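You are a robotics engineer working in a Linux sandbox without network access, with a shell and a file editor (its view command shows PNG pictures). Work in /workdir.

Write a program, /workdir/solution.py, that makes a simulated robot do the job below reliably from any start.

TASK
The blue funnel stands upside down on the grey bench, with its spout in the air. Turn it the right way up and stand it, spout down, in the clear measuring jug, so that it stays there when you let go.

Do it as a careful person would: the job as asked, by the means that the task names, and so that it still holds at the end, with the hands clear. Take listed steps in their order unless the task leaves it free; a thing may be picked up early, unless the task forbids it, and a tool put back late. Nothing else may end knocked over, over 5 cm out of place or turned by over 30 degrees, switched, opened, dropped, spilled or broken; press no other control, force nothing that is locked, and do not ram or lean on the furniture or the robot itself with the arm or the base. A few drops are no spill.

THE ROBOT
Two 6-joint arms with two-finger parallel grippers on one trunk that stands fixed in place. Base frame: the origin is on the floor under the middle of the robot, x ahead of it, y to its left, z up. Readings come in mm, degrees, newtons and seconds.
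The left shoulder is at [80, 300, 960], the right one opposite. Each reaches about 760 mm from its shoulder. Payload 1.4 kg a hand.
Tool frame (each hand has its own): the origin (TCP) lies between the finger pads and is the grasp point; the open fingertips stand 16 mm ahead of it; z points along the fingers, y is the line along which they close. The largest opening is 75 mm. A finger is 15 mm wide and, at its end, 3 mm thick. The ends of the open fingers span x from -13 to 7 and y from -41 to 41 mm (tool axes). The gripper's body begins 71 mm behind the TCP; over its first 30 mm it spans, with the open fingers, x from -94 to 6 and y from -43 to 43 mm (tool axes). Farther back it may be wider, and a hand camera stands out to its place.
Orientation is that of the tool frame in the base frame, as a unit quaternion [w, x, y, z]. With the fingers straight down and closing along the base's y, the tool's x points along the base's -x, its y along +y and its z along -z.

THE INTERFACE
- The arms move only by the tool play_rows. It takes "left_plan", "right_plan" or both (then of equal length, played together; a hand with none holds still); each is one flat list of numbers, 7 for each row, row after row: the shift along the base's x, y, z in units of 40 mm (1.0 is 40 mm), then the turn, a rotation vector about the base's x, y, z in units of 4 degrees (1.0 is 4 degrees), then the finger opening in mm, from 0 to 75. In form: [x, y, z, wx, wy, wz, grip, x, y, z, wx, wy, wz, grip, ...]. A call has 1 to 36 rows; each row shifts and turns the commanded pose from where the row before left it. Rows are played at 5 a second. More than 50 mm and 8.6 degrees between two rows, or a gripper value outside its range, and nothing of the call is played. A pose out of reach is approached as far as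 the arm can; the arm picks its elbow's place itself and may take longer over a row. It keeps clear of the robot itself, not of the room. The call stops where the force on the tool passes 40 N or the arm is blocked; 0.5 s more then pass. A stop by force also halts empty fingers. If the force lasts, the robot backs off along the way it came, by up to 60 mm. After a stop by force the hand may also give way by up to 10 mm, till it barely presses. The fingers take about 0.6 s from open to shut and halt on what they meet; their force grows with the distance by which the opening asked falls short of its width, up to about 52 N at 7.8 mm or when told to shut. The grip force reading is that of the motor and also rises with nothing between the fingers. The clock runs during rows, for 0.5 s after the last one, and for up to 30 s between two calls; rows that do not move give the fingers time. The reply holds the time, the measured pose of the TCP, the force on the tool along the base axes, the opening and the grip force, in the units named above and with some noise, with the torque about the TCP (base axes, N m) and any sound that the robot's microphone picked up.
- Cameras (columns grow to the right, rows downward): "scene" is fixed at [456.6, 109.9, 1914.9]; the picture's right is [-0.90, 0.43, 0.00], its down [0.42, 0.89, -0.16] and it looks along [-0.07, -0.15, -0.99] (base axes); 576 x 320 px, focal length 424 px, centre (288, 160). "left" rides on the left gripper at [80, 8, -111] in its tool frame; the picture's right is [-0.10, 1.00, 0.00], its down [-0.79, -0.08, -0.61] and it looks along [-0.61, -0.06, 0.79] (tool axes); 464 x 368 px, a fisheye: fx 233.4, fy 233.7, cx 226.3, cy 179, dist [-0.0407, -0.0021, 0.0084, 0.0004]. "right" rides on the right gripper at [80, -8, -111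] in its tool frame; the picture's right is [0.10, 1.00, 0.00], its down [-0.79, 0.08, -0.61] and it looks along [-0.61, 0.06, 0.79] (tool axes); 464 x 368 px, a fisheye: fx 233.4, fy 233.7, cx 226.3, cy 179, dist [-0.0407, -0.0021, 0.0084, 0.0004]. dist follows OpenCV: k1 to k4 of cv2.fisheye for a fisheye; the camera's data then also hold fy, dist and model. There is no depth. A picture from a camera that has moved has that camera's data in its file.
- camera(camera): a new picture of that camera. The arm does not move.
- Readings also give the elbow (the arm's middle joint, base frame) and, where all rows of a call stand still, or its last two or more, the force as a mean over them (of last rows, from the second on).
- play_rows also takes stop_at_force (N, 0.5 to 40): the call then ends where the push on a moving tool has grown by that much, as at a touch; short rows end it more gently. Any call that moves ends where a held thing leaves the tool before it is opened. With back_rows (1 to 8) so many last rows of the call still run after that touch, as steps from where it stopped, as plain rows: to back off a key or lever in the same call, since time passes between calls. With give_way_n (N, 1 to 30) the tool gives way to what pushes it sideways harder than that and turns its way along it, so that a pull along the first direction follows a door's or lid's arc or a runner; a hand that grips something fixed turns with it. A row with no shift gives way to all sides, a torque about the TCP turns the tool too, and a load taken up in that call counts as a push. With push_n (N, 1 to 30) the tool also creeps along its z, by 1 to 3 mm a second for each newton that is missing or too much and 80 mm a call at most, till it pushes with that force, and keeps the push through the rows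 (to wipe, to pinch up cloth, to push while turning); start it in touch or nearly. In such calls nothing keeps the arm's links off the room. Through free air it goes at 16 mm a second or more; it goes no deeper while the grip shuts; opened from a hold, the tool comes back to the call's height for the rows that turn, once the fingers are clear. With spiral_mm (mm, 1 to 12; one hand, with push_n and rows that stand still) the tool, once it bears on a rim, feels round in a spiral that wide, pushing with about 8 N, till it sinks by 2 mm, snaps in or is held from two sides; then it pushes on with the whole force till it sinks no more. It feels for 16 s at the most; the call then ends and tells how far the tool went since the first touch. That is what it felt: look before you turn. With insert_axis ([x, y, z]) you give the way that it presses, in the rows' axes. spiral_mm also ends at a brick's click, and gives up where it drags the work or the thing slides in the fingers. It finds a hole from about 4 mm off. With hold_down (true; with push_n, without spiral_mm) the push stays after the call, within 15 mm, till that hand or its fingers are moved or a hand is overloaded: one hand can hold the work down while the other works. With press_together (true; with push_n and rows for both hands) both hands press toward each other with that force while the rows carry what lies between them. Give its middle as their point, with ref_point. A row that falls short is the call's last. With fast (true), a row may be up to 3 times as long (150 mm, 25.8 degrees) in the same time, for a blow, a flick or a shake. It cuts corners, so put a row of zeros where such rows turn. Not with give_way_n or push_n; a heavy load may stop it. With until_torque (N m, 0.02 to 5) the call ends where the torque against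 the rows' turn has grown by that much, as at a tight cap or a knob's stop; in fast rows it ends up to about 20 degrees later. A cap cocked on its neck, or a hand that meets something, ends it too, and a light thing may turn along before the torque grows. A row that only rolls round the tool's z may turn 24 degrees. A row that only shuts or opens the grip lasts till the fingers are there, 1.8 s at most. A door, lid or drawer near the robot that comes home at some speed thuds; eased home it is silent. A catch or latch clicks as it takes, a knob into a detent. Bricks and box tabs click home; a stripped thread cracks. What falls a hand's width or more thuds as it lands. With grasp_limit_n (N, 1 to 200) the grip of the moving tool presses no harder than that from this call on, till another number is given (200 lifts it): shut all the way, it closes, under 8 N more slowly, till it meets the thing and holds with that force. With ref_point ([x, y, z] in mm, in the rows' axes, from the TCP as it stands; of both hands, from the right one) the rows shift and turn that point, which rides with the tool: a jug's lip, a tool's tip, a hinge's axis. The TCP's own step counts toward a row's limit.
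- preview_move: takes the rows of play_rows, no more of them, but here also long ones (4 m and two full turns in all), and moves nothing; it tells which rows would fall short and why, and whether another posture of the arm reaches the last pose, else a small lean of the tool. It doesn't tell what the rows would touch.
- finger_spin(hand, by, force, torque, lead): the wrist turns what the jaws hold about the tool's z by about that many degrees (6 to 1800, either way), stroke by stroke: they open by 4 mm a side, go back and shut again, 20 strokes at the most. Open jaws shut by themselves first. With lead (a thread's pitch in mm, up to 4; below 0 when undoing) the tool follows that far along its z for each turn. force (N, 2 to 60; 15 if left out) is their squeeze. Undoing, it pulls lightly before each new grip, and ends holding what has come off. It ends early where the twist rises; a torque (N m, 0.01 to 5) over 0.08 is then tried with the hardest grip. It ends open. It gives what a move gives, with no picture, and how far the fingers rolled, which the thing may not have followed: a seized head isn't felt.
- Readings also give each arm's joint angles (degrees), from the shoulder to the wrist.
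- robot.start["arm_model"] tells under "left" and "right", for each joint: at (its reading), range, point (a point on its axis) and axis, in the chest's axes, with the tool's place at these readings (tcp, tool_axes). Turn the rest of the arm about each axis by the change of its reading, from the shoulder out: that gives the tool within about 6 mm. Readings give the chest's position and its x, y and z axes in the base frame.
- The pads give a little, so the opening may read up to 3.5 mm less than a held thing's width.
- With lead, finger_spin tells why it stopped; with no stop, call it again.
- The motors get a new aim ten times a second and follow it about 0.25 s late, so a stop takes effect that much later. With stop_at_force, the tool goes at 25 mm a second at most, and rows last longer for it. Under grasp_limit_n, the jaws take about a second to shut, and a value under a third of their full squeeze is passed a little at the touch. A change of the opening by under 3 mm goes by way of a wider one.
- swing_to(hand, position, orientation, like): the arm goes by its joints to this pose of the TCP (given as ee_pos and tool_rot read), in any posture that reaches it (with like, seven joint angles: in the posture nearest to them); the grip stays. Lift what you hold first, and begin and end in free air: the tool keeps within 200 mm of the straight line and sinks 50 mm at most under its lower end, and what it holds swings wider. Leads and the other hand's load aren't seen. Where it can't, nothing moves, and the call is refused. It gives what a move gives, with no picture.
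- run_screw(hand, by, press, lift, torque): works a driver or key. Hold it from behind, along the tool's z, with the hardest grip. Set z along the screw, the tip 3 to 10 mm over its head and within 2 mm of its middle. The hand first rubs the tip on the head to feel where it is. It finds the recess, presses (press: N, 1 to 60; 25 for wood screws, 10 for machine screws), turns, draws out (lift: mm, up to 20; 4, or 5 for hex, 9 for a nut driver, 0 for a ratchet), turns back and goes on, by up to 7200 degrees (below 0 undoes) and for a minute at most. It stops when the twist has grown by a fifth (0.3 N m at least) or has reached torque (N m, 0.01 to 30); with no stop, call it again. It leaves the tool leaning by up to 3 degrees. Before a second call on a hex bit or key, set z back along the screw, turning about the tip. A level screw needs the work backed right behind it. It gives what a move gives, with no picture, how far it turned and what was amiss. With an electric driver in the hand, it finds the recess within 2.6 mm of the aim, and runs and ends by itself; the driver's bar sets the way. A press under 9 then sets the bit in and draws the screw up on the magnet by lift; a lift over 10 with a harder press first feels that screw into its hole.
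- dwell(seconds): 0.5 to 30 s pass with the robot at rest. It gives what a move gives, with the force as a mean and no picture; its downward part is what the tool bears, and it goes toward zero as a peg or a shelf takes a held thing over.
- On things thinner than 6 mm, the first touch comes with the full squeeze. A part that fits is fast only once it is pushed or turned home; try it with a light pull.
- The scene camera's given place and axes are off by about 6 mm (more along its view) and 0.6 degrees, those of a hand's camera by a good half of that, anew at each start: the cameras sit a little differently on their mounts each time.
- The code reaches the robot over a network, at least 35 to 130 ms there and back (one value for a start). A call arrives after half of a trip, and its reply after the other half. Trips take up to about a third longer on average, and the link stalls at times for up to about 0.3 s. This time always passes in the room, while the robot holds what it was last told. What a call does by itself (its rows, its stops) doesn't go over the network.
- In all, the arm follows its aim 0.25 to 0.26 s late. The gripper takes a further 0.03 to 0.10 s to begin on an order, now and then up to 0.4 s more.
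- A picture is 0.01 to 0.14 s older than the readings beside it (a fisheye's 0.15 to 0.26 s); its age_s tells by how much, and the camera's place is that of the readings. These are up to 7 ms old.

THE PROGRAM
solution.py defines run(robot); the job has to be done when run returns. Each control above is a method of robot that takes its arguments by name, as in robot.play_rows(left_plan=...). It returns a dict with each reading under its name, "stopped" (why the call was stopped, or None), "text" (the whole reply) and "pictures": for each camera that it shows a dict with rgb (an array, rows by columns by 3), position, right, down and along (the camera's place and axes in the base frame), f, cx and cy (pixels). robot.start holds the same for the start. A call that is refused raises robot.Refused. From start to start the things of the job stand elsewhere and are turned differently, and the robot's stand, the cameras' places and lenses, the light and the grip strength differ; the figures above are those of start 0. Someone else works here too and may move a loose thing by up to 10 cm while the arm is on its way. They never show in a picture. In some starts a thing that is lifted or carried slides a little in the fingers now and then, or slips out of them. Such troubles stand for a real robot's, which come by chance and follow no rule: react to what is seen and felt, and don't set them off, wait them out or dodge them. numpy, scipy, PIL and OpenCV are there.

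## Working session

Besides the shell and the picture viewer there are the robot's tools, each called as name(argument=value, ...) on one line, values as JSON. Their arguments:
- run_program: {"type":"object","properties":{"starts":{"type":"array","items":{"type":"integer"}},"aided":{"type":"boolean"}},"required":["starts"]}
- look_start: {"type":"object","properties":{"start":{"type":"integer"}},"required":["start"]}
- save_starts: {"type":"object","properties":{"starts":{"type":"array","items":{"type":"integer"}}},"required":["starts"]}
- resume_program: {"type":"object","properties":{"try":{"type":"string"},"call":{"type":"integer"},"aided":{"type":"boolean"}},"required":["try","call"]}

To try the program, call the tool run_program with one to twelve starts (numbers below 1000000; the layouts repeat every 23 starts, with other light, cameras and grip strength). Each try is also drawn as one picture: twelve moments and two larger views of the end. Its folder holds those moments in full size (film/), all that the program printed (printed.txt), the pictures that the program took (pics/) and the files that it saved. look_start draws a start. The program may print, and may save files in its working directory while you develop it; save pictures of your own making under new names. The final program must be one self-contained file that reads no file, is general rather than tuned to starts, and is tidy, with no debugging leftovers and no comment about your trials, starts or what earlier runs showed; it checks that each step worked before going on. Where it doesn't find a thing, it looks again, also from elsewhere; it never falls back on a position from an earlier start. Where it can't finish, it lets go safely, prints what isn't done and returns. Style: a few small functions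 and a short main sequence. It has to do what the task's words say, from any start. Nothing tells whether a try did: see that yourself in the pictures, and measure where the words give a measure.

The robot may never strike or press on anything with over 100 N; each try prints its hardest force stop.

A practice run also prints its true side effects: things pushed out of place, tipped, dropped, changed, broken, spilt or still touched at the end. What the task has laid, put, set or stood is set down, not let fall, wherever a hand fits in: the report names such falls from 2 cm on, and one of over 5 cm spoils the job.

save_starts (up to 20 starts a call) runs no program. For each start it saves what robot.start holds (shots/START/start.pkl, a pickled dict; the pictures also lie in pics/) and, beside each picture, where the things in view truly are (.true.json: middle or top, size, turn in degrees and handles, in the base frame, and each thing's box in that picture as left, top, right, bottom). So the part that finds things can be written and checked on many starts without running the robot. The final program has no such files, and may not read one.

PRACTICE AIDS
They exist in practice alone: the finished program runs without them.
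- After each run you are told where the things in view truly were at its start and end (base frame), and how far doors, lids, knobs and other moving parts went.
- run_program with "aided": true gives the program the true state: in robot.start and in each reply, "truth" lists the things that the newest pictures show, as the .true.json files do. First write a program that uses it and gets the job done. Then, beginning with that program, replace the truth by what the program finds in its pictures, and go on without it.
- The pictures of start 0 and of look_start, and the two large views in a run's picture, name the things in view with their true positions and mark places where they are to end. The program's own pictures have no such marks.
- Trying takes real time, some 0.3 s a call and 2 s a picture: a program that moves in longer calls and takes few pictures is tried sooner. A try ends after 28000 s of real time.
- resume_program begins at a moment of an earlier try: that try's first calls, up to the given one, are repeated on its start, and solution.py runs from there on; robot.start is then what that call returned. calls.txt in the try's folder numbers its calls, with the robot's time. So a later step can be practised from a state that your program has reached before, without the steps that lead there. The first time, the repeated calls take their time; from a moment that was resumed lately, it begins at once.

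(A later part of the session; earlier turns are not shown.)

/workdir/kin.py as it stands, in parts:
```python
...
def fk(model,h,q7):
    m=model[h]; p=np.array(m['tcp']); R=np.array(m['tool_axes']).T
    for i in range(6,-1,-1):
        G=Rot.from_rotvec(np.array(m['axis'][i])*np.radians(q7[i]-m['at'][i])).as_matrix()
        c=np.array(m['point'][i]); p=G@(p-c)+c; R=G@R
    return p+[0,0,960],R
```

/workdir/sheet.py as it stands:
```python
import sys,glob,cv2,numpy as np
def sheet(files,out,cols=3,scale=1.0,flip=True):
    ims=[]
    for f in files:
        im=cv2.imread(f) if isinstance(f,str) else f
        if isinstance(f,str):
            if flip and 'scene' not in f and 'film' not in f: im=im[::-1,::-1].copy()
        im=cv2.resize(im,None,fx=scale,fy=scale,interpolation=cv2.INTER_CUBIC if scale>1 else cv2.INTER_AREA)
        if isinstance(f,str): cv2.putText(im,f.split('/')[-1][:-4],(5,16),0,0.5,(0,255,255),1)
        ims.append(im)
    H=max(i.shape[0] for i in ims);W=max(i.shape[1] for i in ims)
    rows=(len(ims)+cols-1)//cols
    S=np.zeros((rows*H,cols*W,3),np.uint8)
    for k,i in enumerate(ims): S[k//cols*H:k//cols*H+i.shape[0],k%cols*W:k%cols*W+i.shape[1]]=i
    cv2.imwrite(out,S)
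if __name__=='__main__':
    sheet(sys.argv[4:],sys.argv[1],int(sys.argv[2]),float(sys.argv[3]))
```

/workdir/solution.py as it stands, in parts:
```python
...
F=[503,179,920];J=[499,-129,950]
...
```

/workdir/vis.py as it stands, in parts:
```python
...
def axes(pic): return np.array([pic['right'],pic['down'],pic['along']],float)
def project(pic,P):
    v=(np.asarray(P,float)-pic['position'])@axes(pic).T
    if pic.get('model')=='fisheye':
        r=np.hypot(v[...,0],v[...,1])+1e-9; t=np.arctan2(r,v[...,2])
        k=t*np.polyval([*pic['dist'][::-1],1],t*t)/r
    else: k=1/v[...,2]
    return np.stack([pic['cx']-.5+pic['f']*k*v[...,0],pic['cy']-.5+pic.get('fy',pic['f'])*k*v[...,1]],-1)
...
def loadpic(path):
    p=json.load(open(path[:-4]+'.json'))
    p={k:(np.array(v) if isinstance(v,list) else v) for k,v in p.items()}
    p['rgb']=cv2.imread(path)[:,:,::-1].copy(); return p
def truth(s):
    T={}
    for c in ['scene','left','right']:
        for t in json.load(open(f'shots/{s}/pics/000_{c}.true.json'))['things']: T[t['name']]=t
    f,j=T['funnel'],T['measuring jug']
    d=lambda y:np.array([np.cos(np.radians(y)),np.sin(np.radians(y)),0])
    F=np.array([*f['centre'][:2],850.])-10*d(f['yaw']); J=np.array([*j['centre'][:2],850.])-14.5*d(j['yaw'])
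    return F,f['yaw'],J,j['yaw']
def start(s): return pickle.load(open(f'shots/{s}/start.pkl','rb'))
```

View /workdir/pics/a.png

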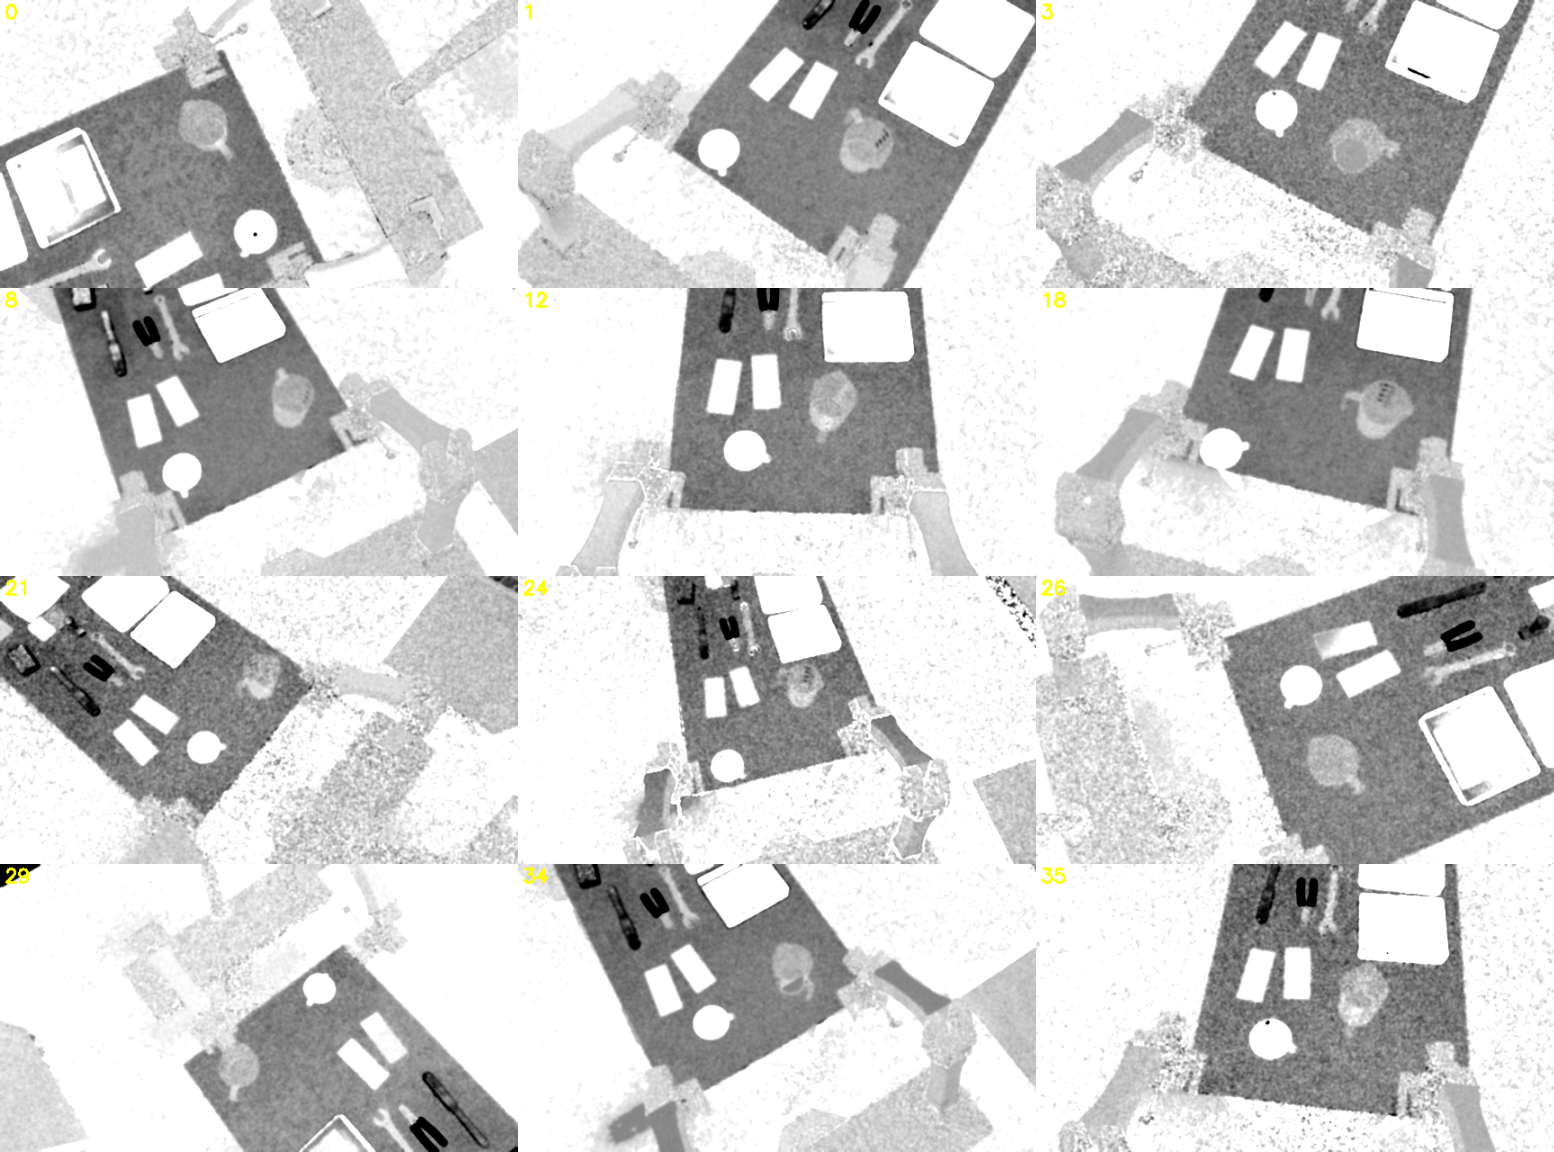

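```bash
mkdir -p /workdir/src; cd /workdir; cat > src/a_geo.py <<'E'
"""Turn the funnel over and stand it in the measuring jug.

One hand lifts the funnel by its spout and holds it out, the other takes it by
the rim, turns it spout down and sets it into the jug. The scene camera tells
roughly where things are; each hand makes its last moves by its own camera.

Poses are 4 x 4 matrices in the base frame, in mm. The funnel's frame has its
origin in the middle of the mouth, z toward the spout and x toward the tab. The
jug's has its origin in the middle of the foot, z up and x toward the handle.
"""
import cv2
import numpy as np
from scipy.optimize import least_squares
from scipy.spatial.transform import Rotation

BENCH = 850.0
UP = np.array([0.0, 0.0, 1.0])
SIDE = {"left": 1, "right": -1}

FUNNEL_PROFILE = [(0, 57.5), (5, 57.5), (70, 8.5), (125, 6)]  # (z, radius)
WALL_ANGLE = 37.0  # between the funnel's cone and its axis
JUG_HEIGHT, JUG_FOOT, JUG_RIM, JUG_LIP = 145.0, 47.5, 60.0, 12.0

JOINT_LOW = np.array([-148, -88, 2, -88, 2, -118])
JOINT_HIGH = np.array([173, 118, 175, 88, 178, 118])
UPPER_ARM, FOREARM, ELBOW_BEND, WRIST_LINK = 264.0, 252.3, 13.8, 73.3
WRIST_IN_TOOL = np.array([-44.3, 0.0, -166.8])


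class Trouble(Exception):
    """A step did not work out."""


# ---------------------------------------------------------------- geometry

def unit(v):
    return v / np.linalg.norm(v, axis=-1, keepdims=True)


def shift(x, y, z):
    pose = np.eye(4)
    pose[:3, 3] = x, y, z
    return pose


def turn(axes, *degrees):
    pose = np.eye(4)
    pose[:3, :3] = Rotation.from_euler(axes.upper(), degrees, degrees=True).as_matrix()
    return pose


def frame(origin, z, x):
    """The pose with this origin and z axis, whose x axis is nearest to x."""
    z = unit(np.asarray(z, float))
    y = unit(np.cross(z, x))
    pose = shift(*origin)
    pose[:3, :3] = np.column_stack([np.cross(y, z), y, z])
    return pose


def place(pose, points):
    """Points given in the frame of a pose (or of many), in the frame outside."""
    return np.asarray(points, float) @ pose[..., :3, :3].swapaxes(-1, -2) + (
        pose[..., None, :3, 3] if pose.ndim == 3 else pose[:3, 3])


def nudged(pose, steps, height):
    """The pose shifted (mm) and turned (degrees) about a point on its z axis."""
    pivot = place(pose, [0, 0, height])
    spin = Rotation.from_rotvec(steps[..., 3:], degrees=True).as_matrix()
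    result = np.tile(np.eye(4), steps.shape[:-1] + (1, 1))
    result[..., :3, :3] = spin @ pose[:3, :3]
    result[..., :3, 3] = pivot + steps[..., :3] + spin @ (pose[:3, 3] - pivot)
    return result


def step_between(a, b):
    """Shift (mm) and rotation vector (degrees) that lead from pose a to pose b."""
    spin = Rotation.from_matrix(b[:3, :3] @ a[:3, :3].T)
    return b[:3, 3] - a[:3, 3], spin.as_rotvec(degrees=True)


def angle_between(a, b):
    return np.degrees(np.arccos(np.clip(unit(a) @ unit(b), -1, 1)))


def cylinder(radius, azimuth, z):
    """Points from cylinder coordinates (azimuth in radians)."""
    return np.stack(np.broadcast_arrays(radius * np.cos(azimuth), radius * np.sin(azimuth), z), -1)


def around(count):
    return np.linspace(0, 2 * np.pi, count, endpoint=False)


def bearing(hand, point):
    """The direction from the arm's base to a point, in degrees about the vertical."""
    return np.degrees(np.arctan2(point[1] - 300 * SIDE[hand], point[0] - 60))


# -------------------------------------------------------------- kinematics

def joints_for(hand, tool):
    """The six joint angles that give this tool pose; None if it is too far."""
    wrist = place(tool, WRIST_IN_TOOL)
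    heading = bearing(hand, wrist)
    plane = shift(60, 300 * SIDE[hand], 960) @ turn("z", heading) @ shift(20, 0, 0)
    local = np.linalg.inv(plane) @ tool
    x, y, z = local[:3, 2]
    pitch, yaw = np.arctan2(-z, x), np.arcsin(np.clip(y, -1, 1))
    roll = turn("yz", np.degrees(pitch), np.degrees(yaw))[:3, :3].T @ local[:3, 0]
    out, _, up = place(local, WRIST_IN_TOOL) - WRIST_LINK * np.array([np.cos(pitch), 0, -np.sin(pitch)])
    span = np.hypot(out, up)
    if not 40 < span < UPPER_ARM + FOREARM:
        return None
    lean = np.arctan2(out, up) - np.arccos((UPPER_ARM**2 + span**2 - FOREARM**2) / (2 * UPPER_ARM * span))
    fore = np.arctan2(out - UPPER_ARM * np.sin(lean), up - UPPER_ARM * np.cos(lean)) % (2 * np.pi)
    lean, fore, pitch, yaw, roll = np.degrees([lean, fore, pitch, yaw, np.arctan2(roll[1], -roll[2])])
    return np.array([-SIDE[hand] * heading, lean, fore - lean + ELBOW_BEND,
                     pitch + 90 - fore - ELBOW_BEND, 90 + SIDE[hand] * yaw, -SIDE[hand] * roll])


def tool_at(hand, joints):
    """The tool pose at these joint angles."""
    heading, lean, elbow, pitch, yaw, roll = joints
    side = SIDE[hand]
    return (shift(60, 300 * side, 960) @ turn("z", -side * heading) @ shift(20, 0, 0)
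            @ turn("y", lean - 90) @ shift(UPPER_ARM, 0, 0)
            @ turn("y", elbow - ELBOW_BEND) @ shift(FOREARM, 0, 0)
            @ turn("y", pitch + ELBOW_BEND) @ shift(WRIST_LINK, 0, 0)
            @ turn("zxy", side * (yaw - 90), -side * roll, 90) @ shift(*-WRIST_IN_TOOL))


def slack(hand, *tools):
    """How many degrees the joints stay off their ends at the worst of these poses."""
    joints = [joints_for(hand, tool) for tool in tools]
    if any(q is None for q in joints):
        return -90.0
    stretch = np.array([0, 0, 20, 0, 0, 0])
    return np.minimum(joints - (JOINT_LOW + stretch), JOINT_HIGH - joints).min()

E
cat > src/b_see.py <<'E'

# ----------------------------------------------------------------- cameras

def camera_axes(pic):
    return np.array([pic["right"], pic["down"], pic["along"]], float)


def project(pic, points):
    """Pixels (column, row) at which the picture shows these points."""
    x, y, z = np.moveaxis((points - pic["position"]) @ camera_axes(pic).T, -1, 0)
    off_axis = np.hypot(x, y) + 1e-9
    angle = np.arctan2(off_axis, z)
    if pic.get("model") == "fisheye":
        scale = angle * np.polyval([*pic["dist"][::-1], 1], angle**2) / off_axis
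    else:
        scale = np.tan(np.minimum(angle, 1.4)) / off_axis
    return np.stack([pic["cx"] + pic["f"] * scale * x, pic["cy"] + pic.get("fy", pic["f"]) * scale * y], -1) - 0.5


def sight_lines(pic, pixels):
    """Directions in which the picture looks at these pixels."""
    flat = (np.asarray(pixels) + 0.5 - [pic["cx"], pic["cy"]]) / [pic["f"], pic.get("fy", pic["f"])]
    radius = np.linalg.norm(flat, axis=-1, keepdims=True) + 1e-9
    angle = np.arctan(radius)
    if pic.get("model") == "fisheye":
        for _ in range(8):
            angle = radius / np.polyval([*pic["dist"][::-1], 1], angle**2)
    return np.concatenate([flat / radius * np.sin(angle), np.cos(angle)], -1) @ camera_axes(pic)


def sample(image, pixels):
    """Values of a float image at these pixels; zero outside it."""
    grid = pixels.reshape(-1, pixels.shape[-2], 2).astype(np.float32)
    return cv2.remap(image, grid, None, cv2.INTER_LINEAR).reshape(pixels.shape[:-1] + image.shape[2:])


def blur(image, sigma):
    return cv2.GaussianBlur(image.astype(np.float32), (0, 0), sigma)


def grown(mask, pixels):
    disc = cv2.getStructuringElement(cv2.MORPH_ELLIPSE, (2 * pixels + 1,) * 2)
    return cv2.dilate(mask.astype(np.uint8), disc) > 0


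# ----------------------------------------------------------- seeing the jug

def jug_cues(pic, near, reach):
    """Two images. Tint: 1 for the faint green of the clear plastic, -1 for the bare
    bench, 0 for anything else. Gleam: the thin bright lines of the jug's edges."""
    log = np.log(pic["rgb"].astype(np.float32) + 8)
    green = blur(log[..., 1] - 0.72 * log[..., 0] - 0.28 * log[..., 2], 1.2)
    bench = near + cylinder(np.linspace(20, reach, 12)[:, None], around(60), 0)
    bench = sample(green + 1, project(pic, bench)) - 1
    bench = bench[np.abs(bench) < 0.15]
    level = np.percentile(bench, 20) if bench.size else 0.0
    for _ in range(3):
        close = bench[np.abs(bench - level) < 0.007]
        level = np.median(close) if close.size else level
    bright = blur(log.mean(2), 0.6)
    other = (green - level > 0.042) | (bright < np.log(50))
    free = ~grown(cv2.morphologyEx(other.astype(np.uint8), cv2.MORPH_OPEN, np.ones((3, 3))), 2)
    tint = np.clip((green - level - 0.008) / 0.006, -1, 1)
    gleam = np.clip((bright - cv2.medianBlur(bright, 5)) / 0.05, -0.3, 1)
    return tint * free, gleam * free


def jug_match(pic, tint, gleam, jugs, gap):
    """How well each of these jug poses fits: by its outline and by its edges."""
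    eye = np.einsum("nji,nj->ni", jugs[:, :3, :3], pic["position"] - jugs[:, :3, 3])
    toward = np.arctan2(eye[:, 1:2], eye[:, :1])
    flare = (JUG_RIM - JUG_FOOT) / JUG_HEIGHT
    wide = np.arccos(np.clip((JUG_FOOT + flare * eye[:, 2:]) / np.hypot(eye[:, :1], eye[:, 1:2]), -1, 1))
    ring = np.broadcast_to(around(40), (len(jugs), 40))
    top = np.cos(ring - toward) <= np.cos(wide)
    azimuth = np.hstack([ring, toward + wide * np.repeat([-1, 1], 8)])
    z = np.hstack([top * JUG_HEIGHT, np.tile(np.linspace(8, 120, 8), (len(jugs), 2))])
    outward = np.hstack([2.0 * top - 1, np.zeros((len(jugs), 16))])

    def wall(azimuth, z, out=0.0, up=0.0):
        lip = JUG_LIP * np.exp(-((azimuth % (2 * np.pi) - np.pi) / 0.34)**2) * (z > 130)
        return project(pic, place(jugs, cylinder(JUG_FOOT + flare * z + lip + out, azimuth, z + up)))

    inside, outside = (sample(tint, wall(azimuth, z, s * gap, s * gap * outward / 2)) for s in (-1, 1))
    outline = np.maximum(np.minimum(inside, -outside), -0.3).mean(1)
    handle = sample(tint, project(pic, place(jugs, [[x, 0, 132] for x in (72, 80, 88, 94)]))).mean(1)
    rim = sample(gleam, wall(around(72), JUG_HEIGHT - 0.5, -0.8)).mean(1)
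    foot = sample(gleam, wall(around(36), 3.0, -1.7)).mean(1)
    return outline + 0.06 * handle, rim + 0.4 * foot


def fit_jug(pic, guess, spread, cues=None):
    """The best jug pose within about `spread` (mm, degrees) of a guess, and how sure it is."""
    tint, gleam = cues or jug_cues(pic, guess[:3, 3], 170)
    pixel = np.linalg.norm(place(guess, [0, 0, 70]) - pic["position"]) / pic["f"]
    random = np.random.default_rng(0)
    steps = random.normal(size=(3000, 6)) * spread
    for soft in np.geomspace(3, 0.6, 16):
        outline, edges = jug_match(pic, blur(tint, soft), blur(gleam, soft), nudged(guess, steps, 90),
                                   (1.5 + soft) * pixel)
        score = outline + 2 * edges - 0.004 * ((steps / np.maximum(spread, 1e-6))**2).sum(1)
        order = np.argsort(-score)[:40]
        best = steps[order]
        steps = np.vstack([best[:5], best[random.integers(0, 20, 400)]
                           + 0.8 * random.normal(size=(400, 40)) @ (best - best.mean(0)) / np.sqrt(40)])
    return nudged(guess, best[0], 90), (outline[order[0]], edges[order[0]])


def find_jug(pic):
    """Search the whole bench for the jug."""
    cues = jug_cues(pic, np.array([570, 0, BENCH]), 260)
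    spots = np.mgrid[330:860:10, -450:400:10, BENCH:BENCH + 1].reshape(3, -1).T
    jugs = nudged(np.eye(4), np.hstack([spots, 0 * spots]), 0)
    outline, _ = jug_match(pic, blur(cues[0], 1), cues[1], jugs, 10)
    return fit_jug(pic, jugs[outline.argmax()], np.array([8, 8, 0, 0, 0, 120]), cues)

E
cat > dev.py <<'E'
import glob,json,pickle
for _f in sorted(glob.glob('/workdir/src/[a-y]_*.py')): exec(compile(open(_f).read(),_f,'exec'))
from vis import loadpic,truth,start
from sheet import sheet
np.set_printoptions(precision=2,suppress=True,linewidth=170)
def yaw(T): return np.degrees(np.arctan2(T[1,0],T[0,0]))
def draw(pic,funnels=(),jugs=(),pts=None,scale=2,crop=None,flip=None):
    im=pic['rgb'][:,:,::-1]
    if 'dist' in pic: im=(255*(im/255)**.7).astype(np.uint8)
    im=cv2.resize(im,None,fx=scale,fy=scale,interpolation=cv2.INTER_CUBIC)
    dot=lambda U,c:[cv2.circle(im,tuple(((u+.5)*scale).astype(int).tolist()),1,c,-1) for u in U if np.abs(u).max()<3000]
    for T in funnels:
        for z,r in FUNNEL_PROFILE[:1]+FUNNEL_PROFILE[2:]: dot(project(pic,place(T,cylinder(r,around(40 if r>20 else 8),z))),(0,255,255))
        dot(project(pic,place(T,[[68,0,1],[76,0,1]])),(0,0,255))
    for T in jugs:
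        a=around(40); dot(project(pic,place(T,cylinder(59.2+12*np.exp(-((a-np.pi)/.34)**2),a,144.5))),(0,0,255)); dot(project(pic,place(T,cylinder(46,around(24),3))),(0,0,255))
        dot(project(pic,place(T,[[80,0,132],[94,0,132]])),(255,0,255))
    if pts is not None: dot(pts,(0,255,0))
    if crop is not None:
        c=(project(pic,crop[0])+.5)*scale; im=cv2.getRectSubPix(im,(crop[1],)*2,(float(int(c[0])),float(int(c[1]))))
    return im[::-1,::-1].copy() if 'dist' in pic else im
def label(im,t): cv2.putText(im,str(t),(5,16),0,0.5,(0,255,255),1); return im
E
cat > t8.py <<'E'
from dev import *
import time,kin
rng=np.random.default_rng(0)
for h in('left','right'):
  for i in range(2):
    q=np.array([rng.uniform(-50,50),rng.uniform(0,50),0,rng.uniform(50,120),rng.uniform(-60,60),rng.uniform(30,150),rng.uniform(-100,100)])
    p,R=kin.fk(start(0)['arm_model'],h,q); T=tool_at(h,np.delete(q,2)); print(np.delete(q,2)-joints_for(h,T),T[:3,3]-p,abs(T[:3,:3]-R).max().round(3))
t=time.time()
for s in range(40):
    p=start(s)['pictures']['scene'];F,_,J,y=truth(s)
    T,q=find_jug(p); print(s,(T[:2,3]-J[:2]).round(),round((yaw(T)-y+180)%360-180),np.array(q),end=' | ' if s%2==0 else '\n')
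print((time.time()-t)/40)
for n in['023_right','027_right','031_right','034_right','038_right','006_left','009_left','020_left']:
    p=loadpic(f'runs/004_start0/pics/{n}.png'); G=shift(499,-129,850)@turn('z',105)
    T,q=fit_jug(p,G,np.array([15,15,12,3,3,6])); print(n,*step_between(G,T),np.array(q))
E
python3 t8.py
```

```text
[ 0. -0.  0. -0. -0. -0.] [ 0.1   0.08 -0.01] 0.0
[ 0.  0. -0.  0.  0. -0.] [0.26 0.41 0.54] 0.0
[ 0. -0. -0.  0.  0.  0.] [ 0.07 -0.27 -0.11] 0.0
[-0.  0. -0.  0. -0.  0.] [ 0.01  0.   -0.03] 0.0
0 [-4. -4.] -1 [0.76 0.35] | 1 [-12.  -3.] -1 [0.65 0.26]
2 [  2. -10.] 3 [0.4  0.35] | 3 [-8. -9.] -3 [0.35 0.07]
4 [ 1. -0.] 1 [0.4  0.32] | 5 [ 6. -1.] 0 [0.68 0.3 ]
6 [-18.   5.] -171 [0.41 0.22] | 7 [ 3. -4.] 1 [0.77 0.44]
8 [  1. -11.] 0 [0.64 0.38] | 9 [-15.  -5.] -4 [0.41 0.36]
10 [2. 6.] -1 [0.5  0.35] | 11 [-2. -3.] 2 [0.44 0.32]
12 [-2.  5.] 1 [0.77 0.25] | 13 [-10.  -5.] 1 [0.77 0.34]
14 [ 13. -14.] 1 [0.61 0.32] | 15 [9. 2.] -5 [0.55 0.28]
16 [ 4. -6.] 2 [0.37 0.4 ] | 17 [-8. 19.] -3 [0.51 0.34]
18 [ 7. -0.] 0 [0.63 0.42] | 19 [-3. -4.] -1 [0.54 0.45]
20 [5. 5.] -3 [0.73 0.29] | 21 [-3. -1.] -1 [0.61 0.29]
22 [-5. -1.] 0 [0.34 0.35] | 23 [ 7. -1.] 0 [0.65 0.3 ]
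24 [-10.  10.] 88 [0.64 0.26] | 25 [5. 6.] 0 [0.59 0.54]
26 [-1.  5.] 0 [0.7  0.38] | 27 [-15.   7.] -2 [0.34 0.26]
28 [ 1. 10.] 1 [0.63 0.26] | 29 [6. 1.] 1 [0.73 0.28]
30 [5. 9.] 1 [0.4 0.4] | 31 [-14.  -1.] 4 [0.39 0.27]
32 [ 1. -6.] 3 [0.35 0.33] | 33 [10. -1.] -1 [0.59 0.32]
34 [ 6. -6.] 4 [0.59 0.32] | 35 [-6. -7.] 5 [0.59 0.39]
36 [9. 1.] -4 [0.32 0.25] | 37 [-2.  4.] 1 [0.42 0.26]
38 [9. 6.] -2 [0.51 0.32] | 39 [ 5. -5.] 3 [0.36 0.23]
0.30841243267059326
023_right [-9.55  4.31 -7.05] [0.85 2.92 5.45] [0.43 0.4 ]
027_right [-9.79  3.07 -5.36] [0.37 3.3  3.52] [0.51 0.42]
031_right [-8.99 -0.26 -9.18] [0.55 2.49 3.62] [0.41 0.3 ]
034_right [ -5.78  -1.55 -12.96] [ 0.24  2.61 -0.48] [0.38 0.24]
038_right [-8.88  0.63 -5.33] [0.89 2.46 8.05] [0.4  0.31]
006_left [-0.38 -9.93 14.08] [ 3.91  4.93 -0.72] [0.27 0.01]
009_left [ -0.2  -11.29   7.82] [2.34 3.92 1.6 ] [0.29 0.01]
020_left [ 1.78 -9.   14.35] [ 3.62  4.62 -0.32] [0.28 0.01]
```

```bash
cd /workdir; cat > src/c_fun.py <<'E'

# -------------------------------------------------------- seeing the funnel

def blueness(pic):
    """About 1 on the funnel, 0 on grey things, under 0.5 on the floor, 2 on deep blue."""
    rgb = blur(pic["rgb"], 0.6) + 6
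    return np.log(rgb[..., 2] / rgb[..., 0])


def funnel_mask(pic):
    blue = blueness(pic)
    mask = (blue > 0.58) & ~grown(blur(blue, 1) > 1.42, 3) & (pic["rgb"][..., 2] > 45)
    return cv2.morphologyEx(mask.astype(np.uint8), cv2.MORPH_OPEN, np.ones((3, 3)))


def funnel_parts(funnel):
    """The funnel as two convex clouds of points: the bowl and the spout."""
    rings = [place(funnel, cylinder(r, around(48 if r > 20 else 12), z)) for z, r in FUNNEL_PROFILE]
    return np.vstack(rings[:3]), np.vstack(rings[2:])


def funnel_silhouette(pic, funnel):
    image = np.zeros(pic["rgb"].shape[:2], np.uint8)
    for part in funnel_parts(funnel):
        cv2.fillConvexPoly(image, cv2.convexHull((project(pic, part) * 16).astype(np.int32)), 1, shift=4)
    return image > 0


def blue_edge(pic, mask):
    """Points on the mask's outline, moved to where the blue has faded halfway."""
    contours = cv2.findContours(mask.astype(np.uint8), cv2.RETR_EXTERNAL, cv2.CHAIN_APPROX_NONE)[0]
    points = np.vstack(contours)[:, 0].astype(float)
    points = points[::1 + len(points) // 250]
    outward = -unit(sample(np.dstack(np.gradient(blur(mask, 1.5))[::-1]), points) + 1e-9)
    offsets = np.arange(-2, 4.1, 0.5)
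    profile = sample(blueness(pic), points[:, None] + offsets[:, None] * outward[:, None])
    beyond = profile[:, -2:].mean(1, keepdims=True)
    cover = np.clip((profile - beyond) / np.maximum(profile.max(1, keepdims=True) - beyond, 0.2), 0, 1)
    cover = np.maximum.accumulate(cover[:, ::-1], 1)
    return points + (offsets[0] - 0.25 + 0.5 * cover.sum(1, keepdims=True)) * outward


def outside_by(points, cloud):
    """Signed distance of 2-d points from the convex hull of a cloud."""
    hull = cloud[cv2.convexHull(cloud.astype(np.float32), returnPoints=False)[:, 0]]
    normals = unit((np.roll(hull, -1, 0) - hull)[:, ::-1] * [1, -1])
    return (points @ normals.T - (hull * normals).sum(1)).max(1)


def fit_funnel(pic, mask, guess, spread):
    """Fit the funnel's outline to the mask, starting at a guess that is good to about
    `spread` (mm, degrees). Gives the pose and the number of pixels that speak for it."""
    view = frame(pic["position"], place(guess, [0, 0, 40]) - pic["position"], pic["right"])[:3, :3]

    def flat(lines):
        lines = lines @ view
        return pic["f"] * lines[:, :2] / np.maximum(lines[:, 2:], 1e-3)

    def misfit(step, edge, tolerance):
        parts = funnel_parts(nudged(guess, step * spread, 40))
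        gap = np.minimum(*(outside_by(edge, flat(part - pic["position"])) for part in parts)) / tolerance
        return np.r_[np.sign(gap) * np.sqrt(np.log1p(gap**2)), 1.5 * step]

    step, funnel = np.zeros(6), guess
    count, labels = cv2.connectedComponents(mask)
    for tolerance in (8, 3, 1):
        touched = np.unique(labels[funnel_silhouette(pic, funnel)])
        blob = np.isin(labels, touched[touched > 0])
        if blob.sum() < 100:
            return guess, 0.0
        edge = flat(sight_lines(pic, blue_edge(pic, blob)))
        step = least_squares(misfit, step, args=(edge, tolerance), max_nfev=20, ftol=1e-4).x
        funnel = nudged(guess, step * spread, 40)
    drawn = funnel_silhouette(pic, funnel)
    return funnel, (drawn & blob).sum() / (drawn | blob).sum()


def with_tab(pic, funnel):
    """The same pose, turned about its axis so that x points at the tab if that shows."""
    azimuth = around(72)
    spots = project(pic, place(funnel, cylinder(np.array([64, 67, 70, 73]), azimuth[:, None], 1)))
    blue = blueness(pic)
    beside = ~grown(funnel_silhouette(pic, funnel), 1)
    seen = sample(((blue > 0.33) & (blue < 1.4) & beside).astype(np.float32), spots).mean(1)
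    score = sum(w * np.roll(seen, k) for k, w in ((-5, -.5), (-1, 1 / 3), (0, 1 / 3), (1, 1 / 3), (5, -.5)))
    return funnel @ turn("z", np.degrees(azimuth[score.argmax()])), score.max()


def resting_poses():
    """The ways in which the funnel can rest on the bench, about the bench's origin."""
    (_, rim), (length, tip) = FUNNEL_PROFILE[0], FUNNEL_PROFILE[-1]
    slope = np.arctan2(rim - tip, length)
    lying = shift(0, 0, rim * np.cos(slope)) @ turn("y", 90 + np.degrees(slope))
    return [np.eye(4)] + [turn("z", heading) @ lying for heading in range(0, 360, 45)]


def find_funnel(pic):
    """Search the whole bench for the funnel, standing or lying. Gives its pose and how well it fits."""
    mask = funnel_mask(pic)
    count, labels, stats, centres = cv2.connectedComponentsWithStats(mask)
    fits = [(np.eye(4), 0.0)]
    for k in range(1, count):
        line = sight_lines(pic, centres[k])
        spot = pic["position"] + line * (BENCH + 35 - pic["position"][2]) / line[2]
        area = stats[k, cv2.CC_STAT_AREA] * (np.linalg.norm(spot - pic["position"]) / pic["f"])**2
        if line[2] < 0 and 200 < spot[0] < 950 and abs(spot[1]) < 550 and 3000 < area < 20000:
            for rest in resting_poses():
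                guess = shift(*(spot - place(rest, [0, 0, 30]))[:2], BENCH) @ rest
                fits.append(fit_funnel(pic, (labels == k).astype(np.uint8), guess, np.array([30, 30, .3, .1, .1, 20])))
    return max(fits, key=lambda fit: fit[1])

E
cat > t9.py <<'E'
from dev import *
import time
t=time.time()
for s in range(40):
    p=start(s)['pictures']['scene'];F,y,J,_=truth(s)
    T,q=find_funnel(p); T,k=with_tab(p,T); print(s,(T[:2,3]-F[:2]).round(),T[2,2].round(2),round((yaw(T)-y+180)%360-180),np.array([q,k]),end=' | ' if s%2==0 else '\n')
print((time.time()-t)/40)
ims=[]
for n in['023_right','027_right','034_right','038_right','006_left','009_left','013_left','016_left','020_left']:
    p=loadpic(f'runs/004_start0/pics/{n}.png'); G=shift(435.5,137.4,850)@turn('z',41)
    m=funnel_mask(p);T,q=fit_funnel(p,m,G,np.array([25,25,25,4,4,4]));T,k=with_tab(p,T); print(n,*step_between(G,T),np.array([q,k]))
    ims.append(draw(p,[T],pts=blue_edge(p,m&grown(funnel_silhouette(p,T),12)),scale=3,crop=(place(T,[0,0,45]),480)))
sheet(ims[1:],'pics/a.png',4,.9)
E
python3 t9.py
```

```text
0 [-2. -8.] 1.0 3 [0.86 0.68] | 1 [-6. -5.] 1.0 -3 [0.87 0.95]
2 [ 357. -341.] -0.38 -76 [0.66 0.64] | 3 [-4. -7.] 1.0 0 [0.9  0.76]
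4 [-0.  1.] 1.0 4 [0.88 0.63] | 5 [ 9. -6.] 1.0 -1 [0.83 0.87]
6 [-12.   3.] 1.0 0 [0.89 0.95] | 7 [ 1. -8.] 1.0 -2 [0.88 0.89]
8 [  3. -12.] 1.0 -2 [0.89 0.84] | 9 [-14.  -5.] 1.0 -2 [0.87 0.84]
10 [3. 6.] 1.0 -2 [0.86 0.97] | 11 [-1. -4.] 1.0 -2 [0.89 0.75]
12 [5. 1.] 1.0 1 [0.9  0.96] | 13 [-8. -9.] 1.0 2 [0.88 0.98]
14 [ 16. -14.] 1.0 2 [0.86 0.99] | 15 [14.  6.] 1.0 0 [0.9 1. ]
16 [ 5. -3.] 1.0 -1 [0.88 0.92] | 17 [-26.  -7.] -0.38 67 [0.84 0.42]
18 [ 9. -0.] 1.0 0 [0.87 0.96] | 19 [ 1. -6.] 1.0 1 [0.86 0.62]
20 [10.  3.] 1.0 -2 [0.83 0.83] | 21 [-4. -6.] 1.0 -3 [0.81 0.61]
22 [ 1. -4.] 1.0 -2 [0.9  0.89] | 23 [ 9. -2.] 1.0 1 [0.87 0.92]
24 [-3.  7.] 1.0 -3 [0.89 1.  ] | 25 [-6. -3.] -0.38 142 [0.59 0.64]
26 [ 0. 10.] 1.0 0 [0.91 1.  ] | 27 [-9.  6.] 1.0 -1 [0.86 0.87]
28 [ 2. 11.] 1.0 0 [0.86 0.91] | 29 [8. 1.] 1.0 -2 [0.87 0.92]
30 [ 5. 14.] 1.0 0 [0.88 0.97] | 31 [-15.  -6.] 1.0 2 [0.84 0.86]
32 [ 4. -7.] 1.0 -1 [0.83 0.69] | 33 [13. -4.] 1.0 -2 [0.8  0.96]
34 [ 8. -8.] 1.0 -1 [0.84 0.72] | 35 [-6. -8.] 1.0 -2 [0.87 0.88]
36 [19.  2.] 1.0 -3 [0.84 0.69] | 37 [0. 5.] 1.0 -1 [0.88 0.99]
38 [12.  9.] 1.0 -1 [0.89 0.97] | 39 [ 6. -3.] 1.0 -1 [0.91 1.  ]
1.4071474909782409
023_right [ 2.47 15.37 -8.31] [-0.19  2.25  0.6 ] [0.84 0.  ]
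027_right [ 1.55 12.36 -5.11] [  -3.46   -0.34 -139.95] [0.85 0.  ]
034_right [  1.72  12.39 -12.66] [  -6.39   -5.24 -155.32] [0.83 0.46]
038_right [ 4.29 13.36 -7.34] [  -3.99    0.16 -124.42] [0.85 0.01]
006_left [ 17.89 -13.05   9.71] [-1.07 -3.7  -1.88] [0.89 1.  ]
009_left [ 15.93 -11.87   2.86] [-0.48 -2.63 -0.29] [0.91 1.  ]
013_left [  7.18 -15.94  11.13] [-0.84 -2.85 -3.19] [0.82 1.  ]
016_left [  1.19 -13.57  15.47] [ 0.73 -2.29 -4.58] [0.65 1.  ]
020_left [ 17.89 -11.87   9.74] [-1.17 -3.47 -0.89] [0.9 1. ]
```

View /workdir/pics/a.png

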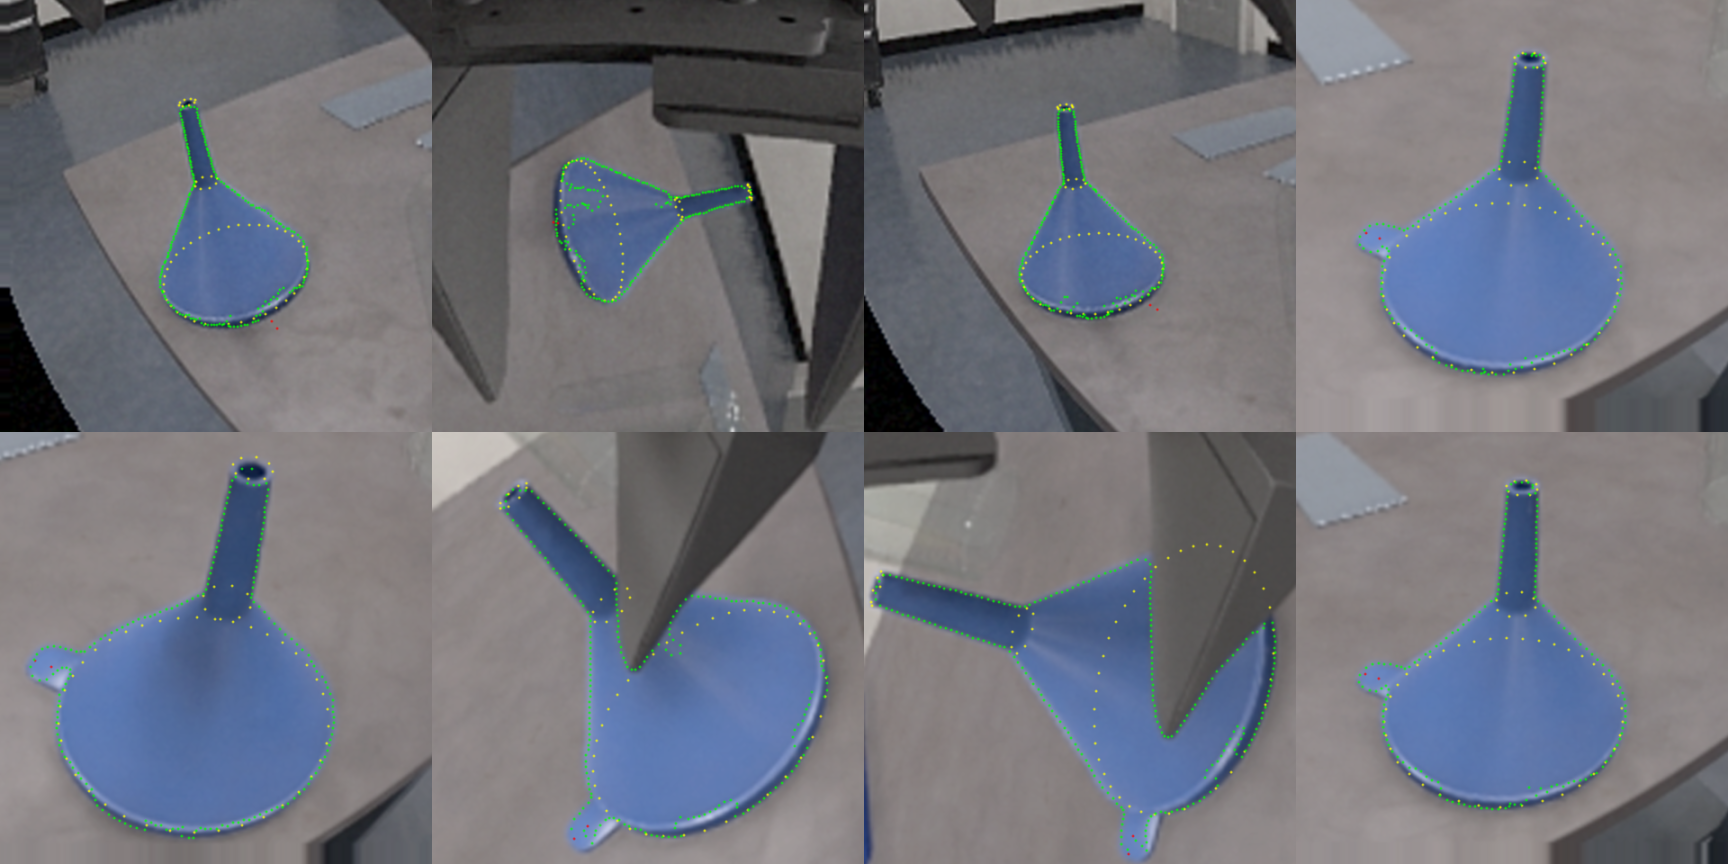

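```bash
cd /workdir; cat > src/d_plan.py <<'E'

# ---------------------------------------------------------------- planning

# Balls (x, y, z, radius in the tool frame) that cover the hand and its camera.
HAND_BALLS = np.array([(-3, 0, 8, 9), (-18, 22, -35, 24), (-18, -22, -35, 24), (-20, 24, -86, 28),
                       (-20, -24, -86, 28), (-68, 24, -86, 28), (-68, -24, -86, 28), (-44, 0, -135, 36),
                       (-44, 0, -185, 48), (30, 0, -130, 14), (80, 0, -113, 25)], float)
FUNNEL_BALLS = np.array([(50 * np.cos(a), 50 * np.sin(a), 4, 9) for a in around(12)]
                        + [(0, 0, 30, 30), (0, 0, 60, 14), (0, 0, 90, 8), (0, 0, 119, 6), (68, 0, 0, 11)])


def moved_balls(pose, balls):
    return np.column_stack([place(pose, balls[:, :3]), balls[:, 3]])


def room(balls, jug):
    """How far these balls stay from the bench and from the jug with its handle."""
    x, y, z = place(np.linalg.inv(jug), balls[:, :3]).T
    aside = np.minimum(np.hypot(x + 5, y) - JUG_RIM - 7, np.hypot(x - 85, y) - 18)
    return (np.minimum(balls[:, 2] - BENCH, np.maximum(aside, z - JUG_HEIGHT)) - balls[:, 3]).min()


def apart(a, b):
    """The gap between two sets of balls."""
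    return (np.linalg.norm(a[:, None, :3] - b[:, :3], axis=2) - a[:, 3:] - b[:, 3]).min()


def spout_grip(azimuth, lean):
    """The tool in the funnel's frame, coming at the spout from this azimuth and lean."""
    return shift(0, 0, 95) @ turn("zy", azimuth, 180 + lean)


def rim_grip(azimuth, depth=3):
    """The tool in the funnel's frame, astride the wall at this azimuth, `depth` past the rim."""
    return turn("z", azimuth) @ shift(57, 0, 4) @ turn("yz", -WALL_ANGLE, -90) @ shift(0, 0, depth)

E
cat > t10.py <<'E'
from dev import *
import itertools
jug=shift(455,-17,850)
print(rim_grip(0)); print(spout_grip(0,35))
def H(az,up,pos=(540,80,1090)):
    return shift(*pos)@turn('zy',az,90+up)   # z toward the spout, x down
for lean in(35,55,75):
  for az in(70,85,100,115):
    for up in(0,20,40):
        F=H(az,up); L={}
        for psi in range(0,360,10):
            T=F@spout_grip(psi,lean); s=slack('left',T)
            if s>10: L[psi]=T
        R={}
        for phi in range(-180,180,10):
            T=F@rim_grip(phi); s=slack('right',T,T@shift(0,0,-70))
            if s>10 and room(moved_balls(T,HAND_BALLS),jug)>20: R[phi]=T
        g=[apart(moved_balls(a,HAND_BALLS),moved_balls(b,HAND_BALLS)) for a in L.values() for b in R.values()]
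        f=lambda D:(min(D),max(D),len(D)) if D else None
        print(lean,az,up,'psi',f(L),'phi',f(R),'gap',np.round([min(g),max(g)]) if g else None)
E
python3 t10.py
```

```text
[[ 0.    0.8  -0.6  55.19]
 [-1.    0.    0.    0.  ]
 [ 0.    0.6   0.8   6.4 ]
 [ 0.    0.    0.    1.  ]]
[[-0.82  0.   -0.57  0.  ]
 [ 0.    1.    0.    0.  ]
 [ 0.57  0.   -0.82 95.  ]
 [ 0.    0.    0.    1.  ]]
35 70 0 psi (80, 100, 3) phi (110, 140, 4) gap [68. 71.]
35 70 20 psi None phi (90, 110, 3) gap None
35 70 40 psi None phi (60, 90, 4) gap None
35 85 0 psi (80, 150, 8) phi (110, 140, 4) gap [68. 71.]
35 85 20 psi (110, 160, 6) phi (90, 110, 3) gap [68. 72.]
35 85 40 psi None phi (60, 100, 5) gap None
35 100 0 psi (70, 170, 11) phi (110, 130, 3) gap [68. 71.]
35 100 20 psi (100, 180, 9) phi (90, 110, 3) gap [68. 72.]
35 100 40 psi (150, 170, 3) phi (30, 100, 6) gap [69. 72.]
35 115 0 psi (70, 190, 13) phi (110, 120, 2) gap [68. 72.]
35 115 20 psi (100, 210, 12) phi (90, 110, 3) gap [68. 72.]
35 115 40 psi (150, 190, 5) phi (40, 100, 7) gap [69. 72.]
55 70 0 psi (80, 140, 7) phi (110, 140, 4) gap [46. 59.]
55 70 20 psi (90, 140, 6) phi (90, 110, 3) gap [46. 56.]
55 70 40 psi (110, 140, 4) phi (60, 90, 4) gap [47. 63.]
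55 85 0 psi (80, 150, 8) phi (110, 140, 4) gap [46. 59.]
55 85 20 psi (90, 160, 8) phi (90, 110, 3) gap [46. 60.]
55 85 40 psi (110, 170, 7) phi (60, 100, 5) gap [47. 72.]
55 100 0 psi (80, 160, 9) phi (110, 130, 3) gap [46. 57.]
55 100 20 psi (90, 170, 9) phi (90, 110, 3) gap [46. 63.]
55 100 40 psi (110, 180, 8) phi (30, 100, 6) gap [47. 72.]
55 115 0 psi (80, 170, 10) phi (110, 120, 2) gap [46. 58.]
55 115 20 psi (90, 190, 11) phi (90, 110, 3) gap [46. 69.]
55 115 40 psi (110, 200, 10) phi (40, 100, 7) gap [47. 72.]
75 70 0 psi (80, 140, 7) phi (110, 140, 4) gap [ 9. 46.]
75 70 20 psi (90, 150, 7) phi (90, 110, 3) gap [ 9. 34.]
75 70 40 psi (90, 150, 7) phi (60, 90, 4) gap [ 9. 54.]
75 85 0 psi (80, 150, 8) phi (110, 140, 4) gap [ 9. 46.]
75 85 20 psi (90, 160, 8) phi (90, 110, 3) gap [ 9. 46.]
75 85 40 psi (90, 160, 8) phi (60, 100, 5) gap [ 9. 58.]
75 100 0 psi (80, 150, 8) phi (110, 130, 3) gap [ 9. 44.]
75 100 20 psi (90, 160, 8) phi (90, 110, 3) gap [ 9. 46.]
75 100 40 psi (90, 180, 10) phi (30, 100, 6) gap [ 9. 72.]
75 115 0 psi (80, 150, 8) phi (110, 120, 2) gap [ 9. 36.]
75 115 20 psi (90, 170, 9) phi (90, 110, 3) gap [ 9. 50.]
75 115 40 psi (90, 190, 11) phi (40, 100, 7) gap [ 9. 72.]
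```

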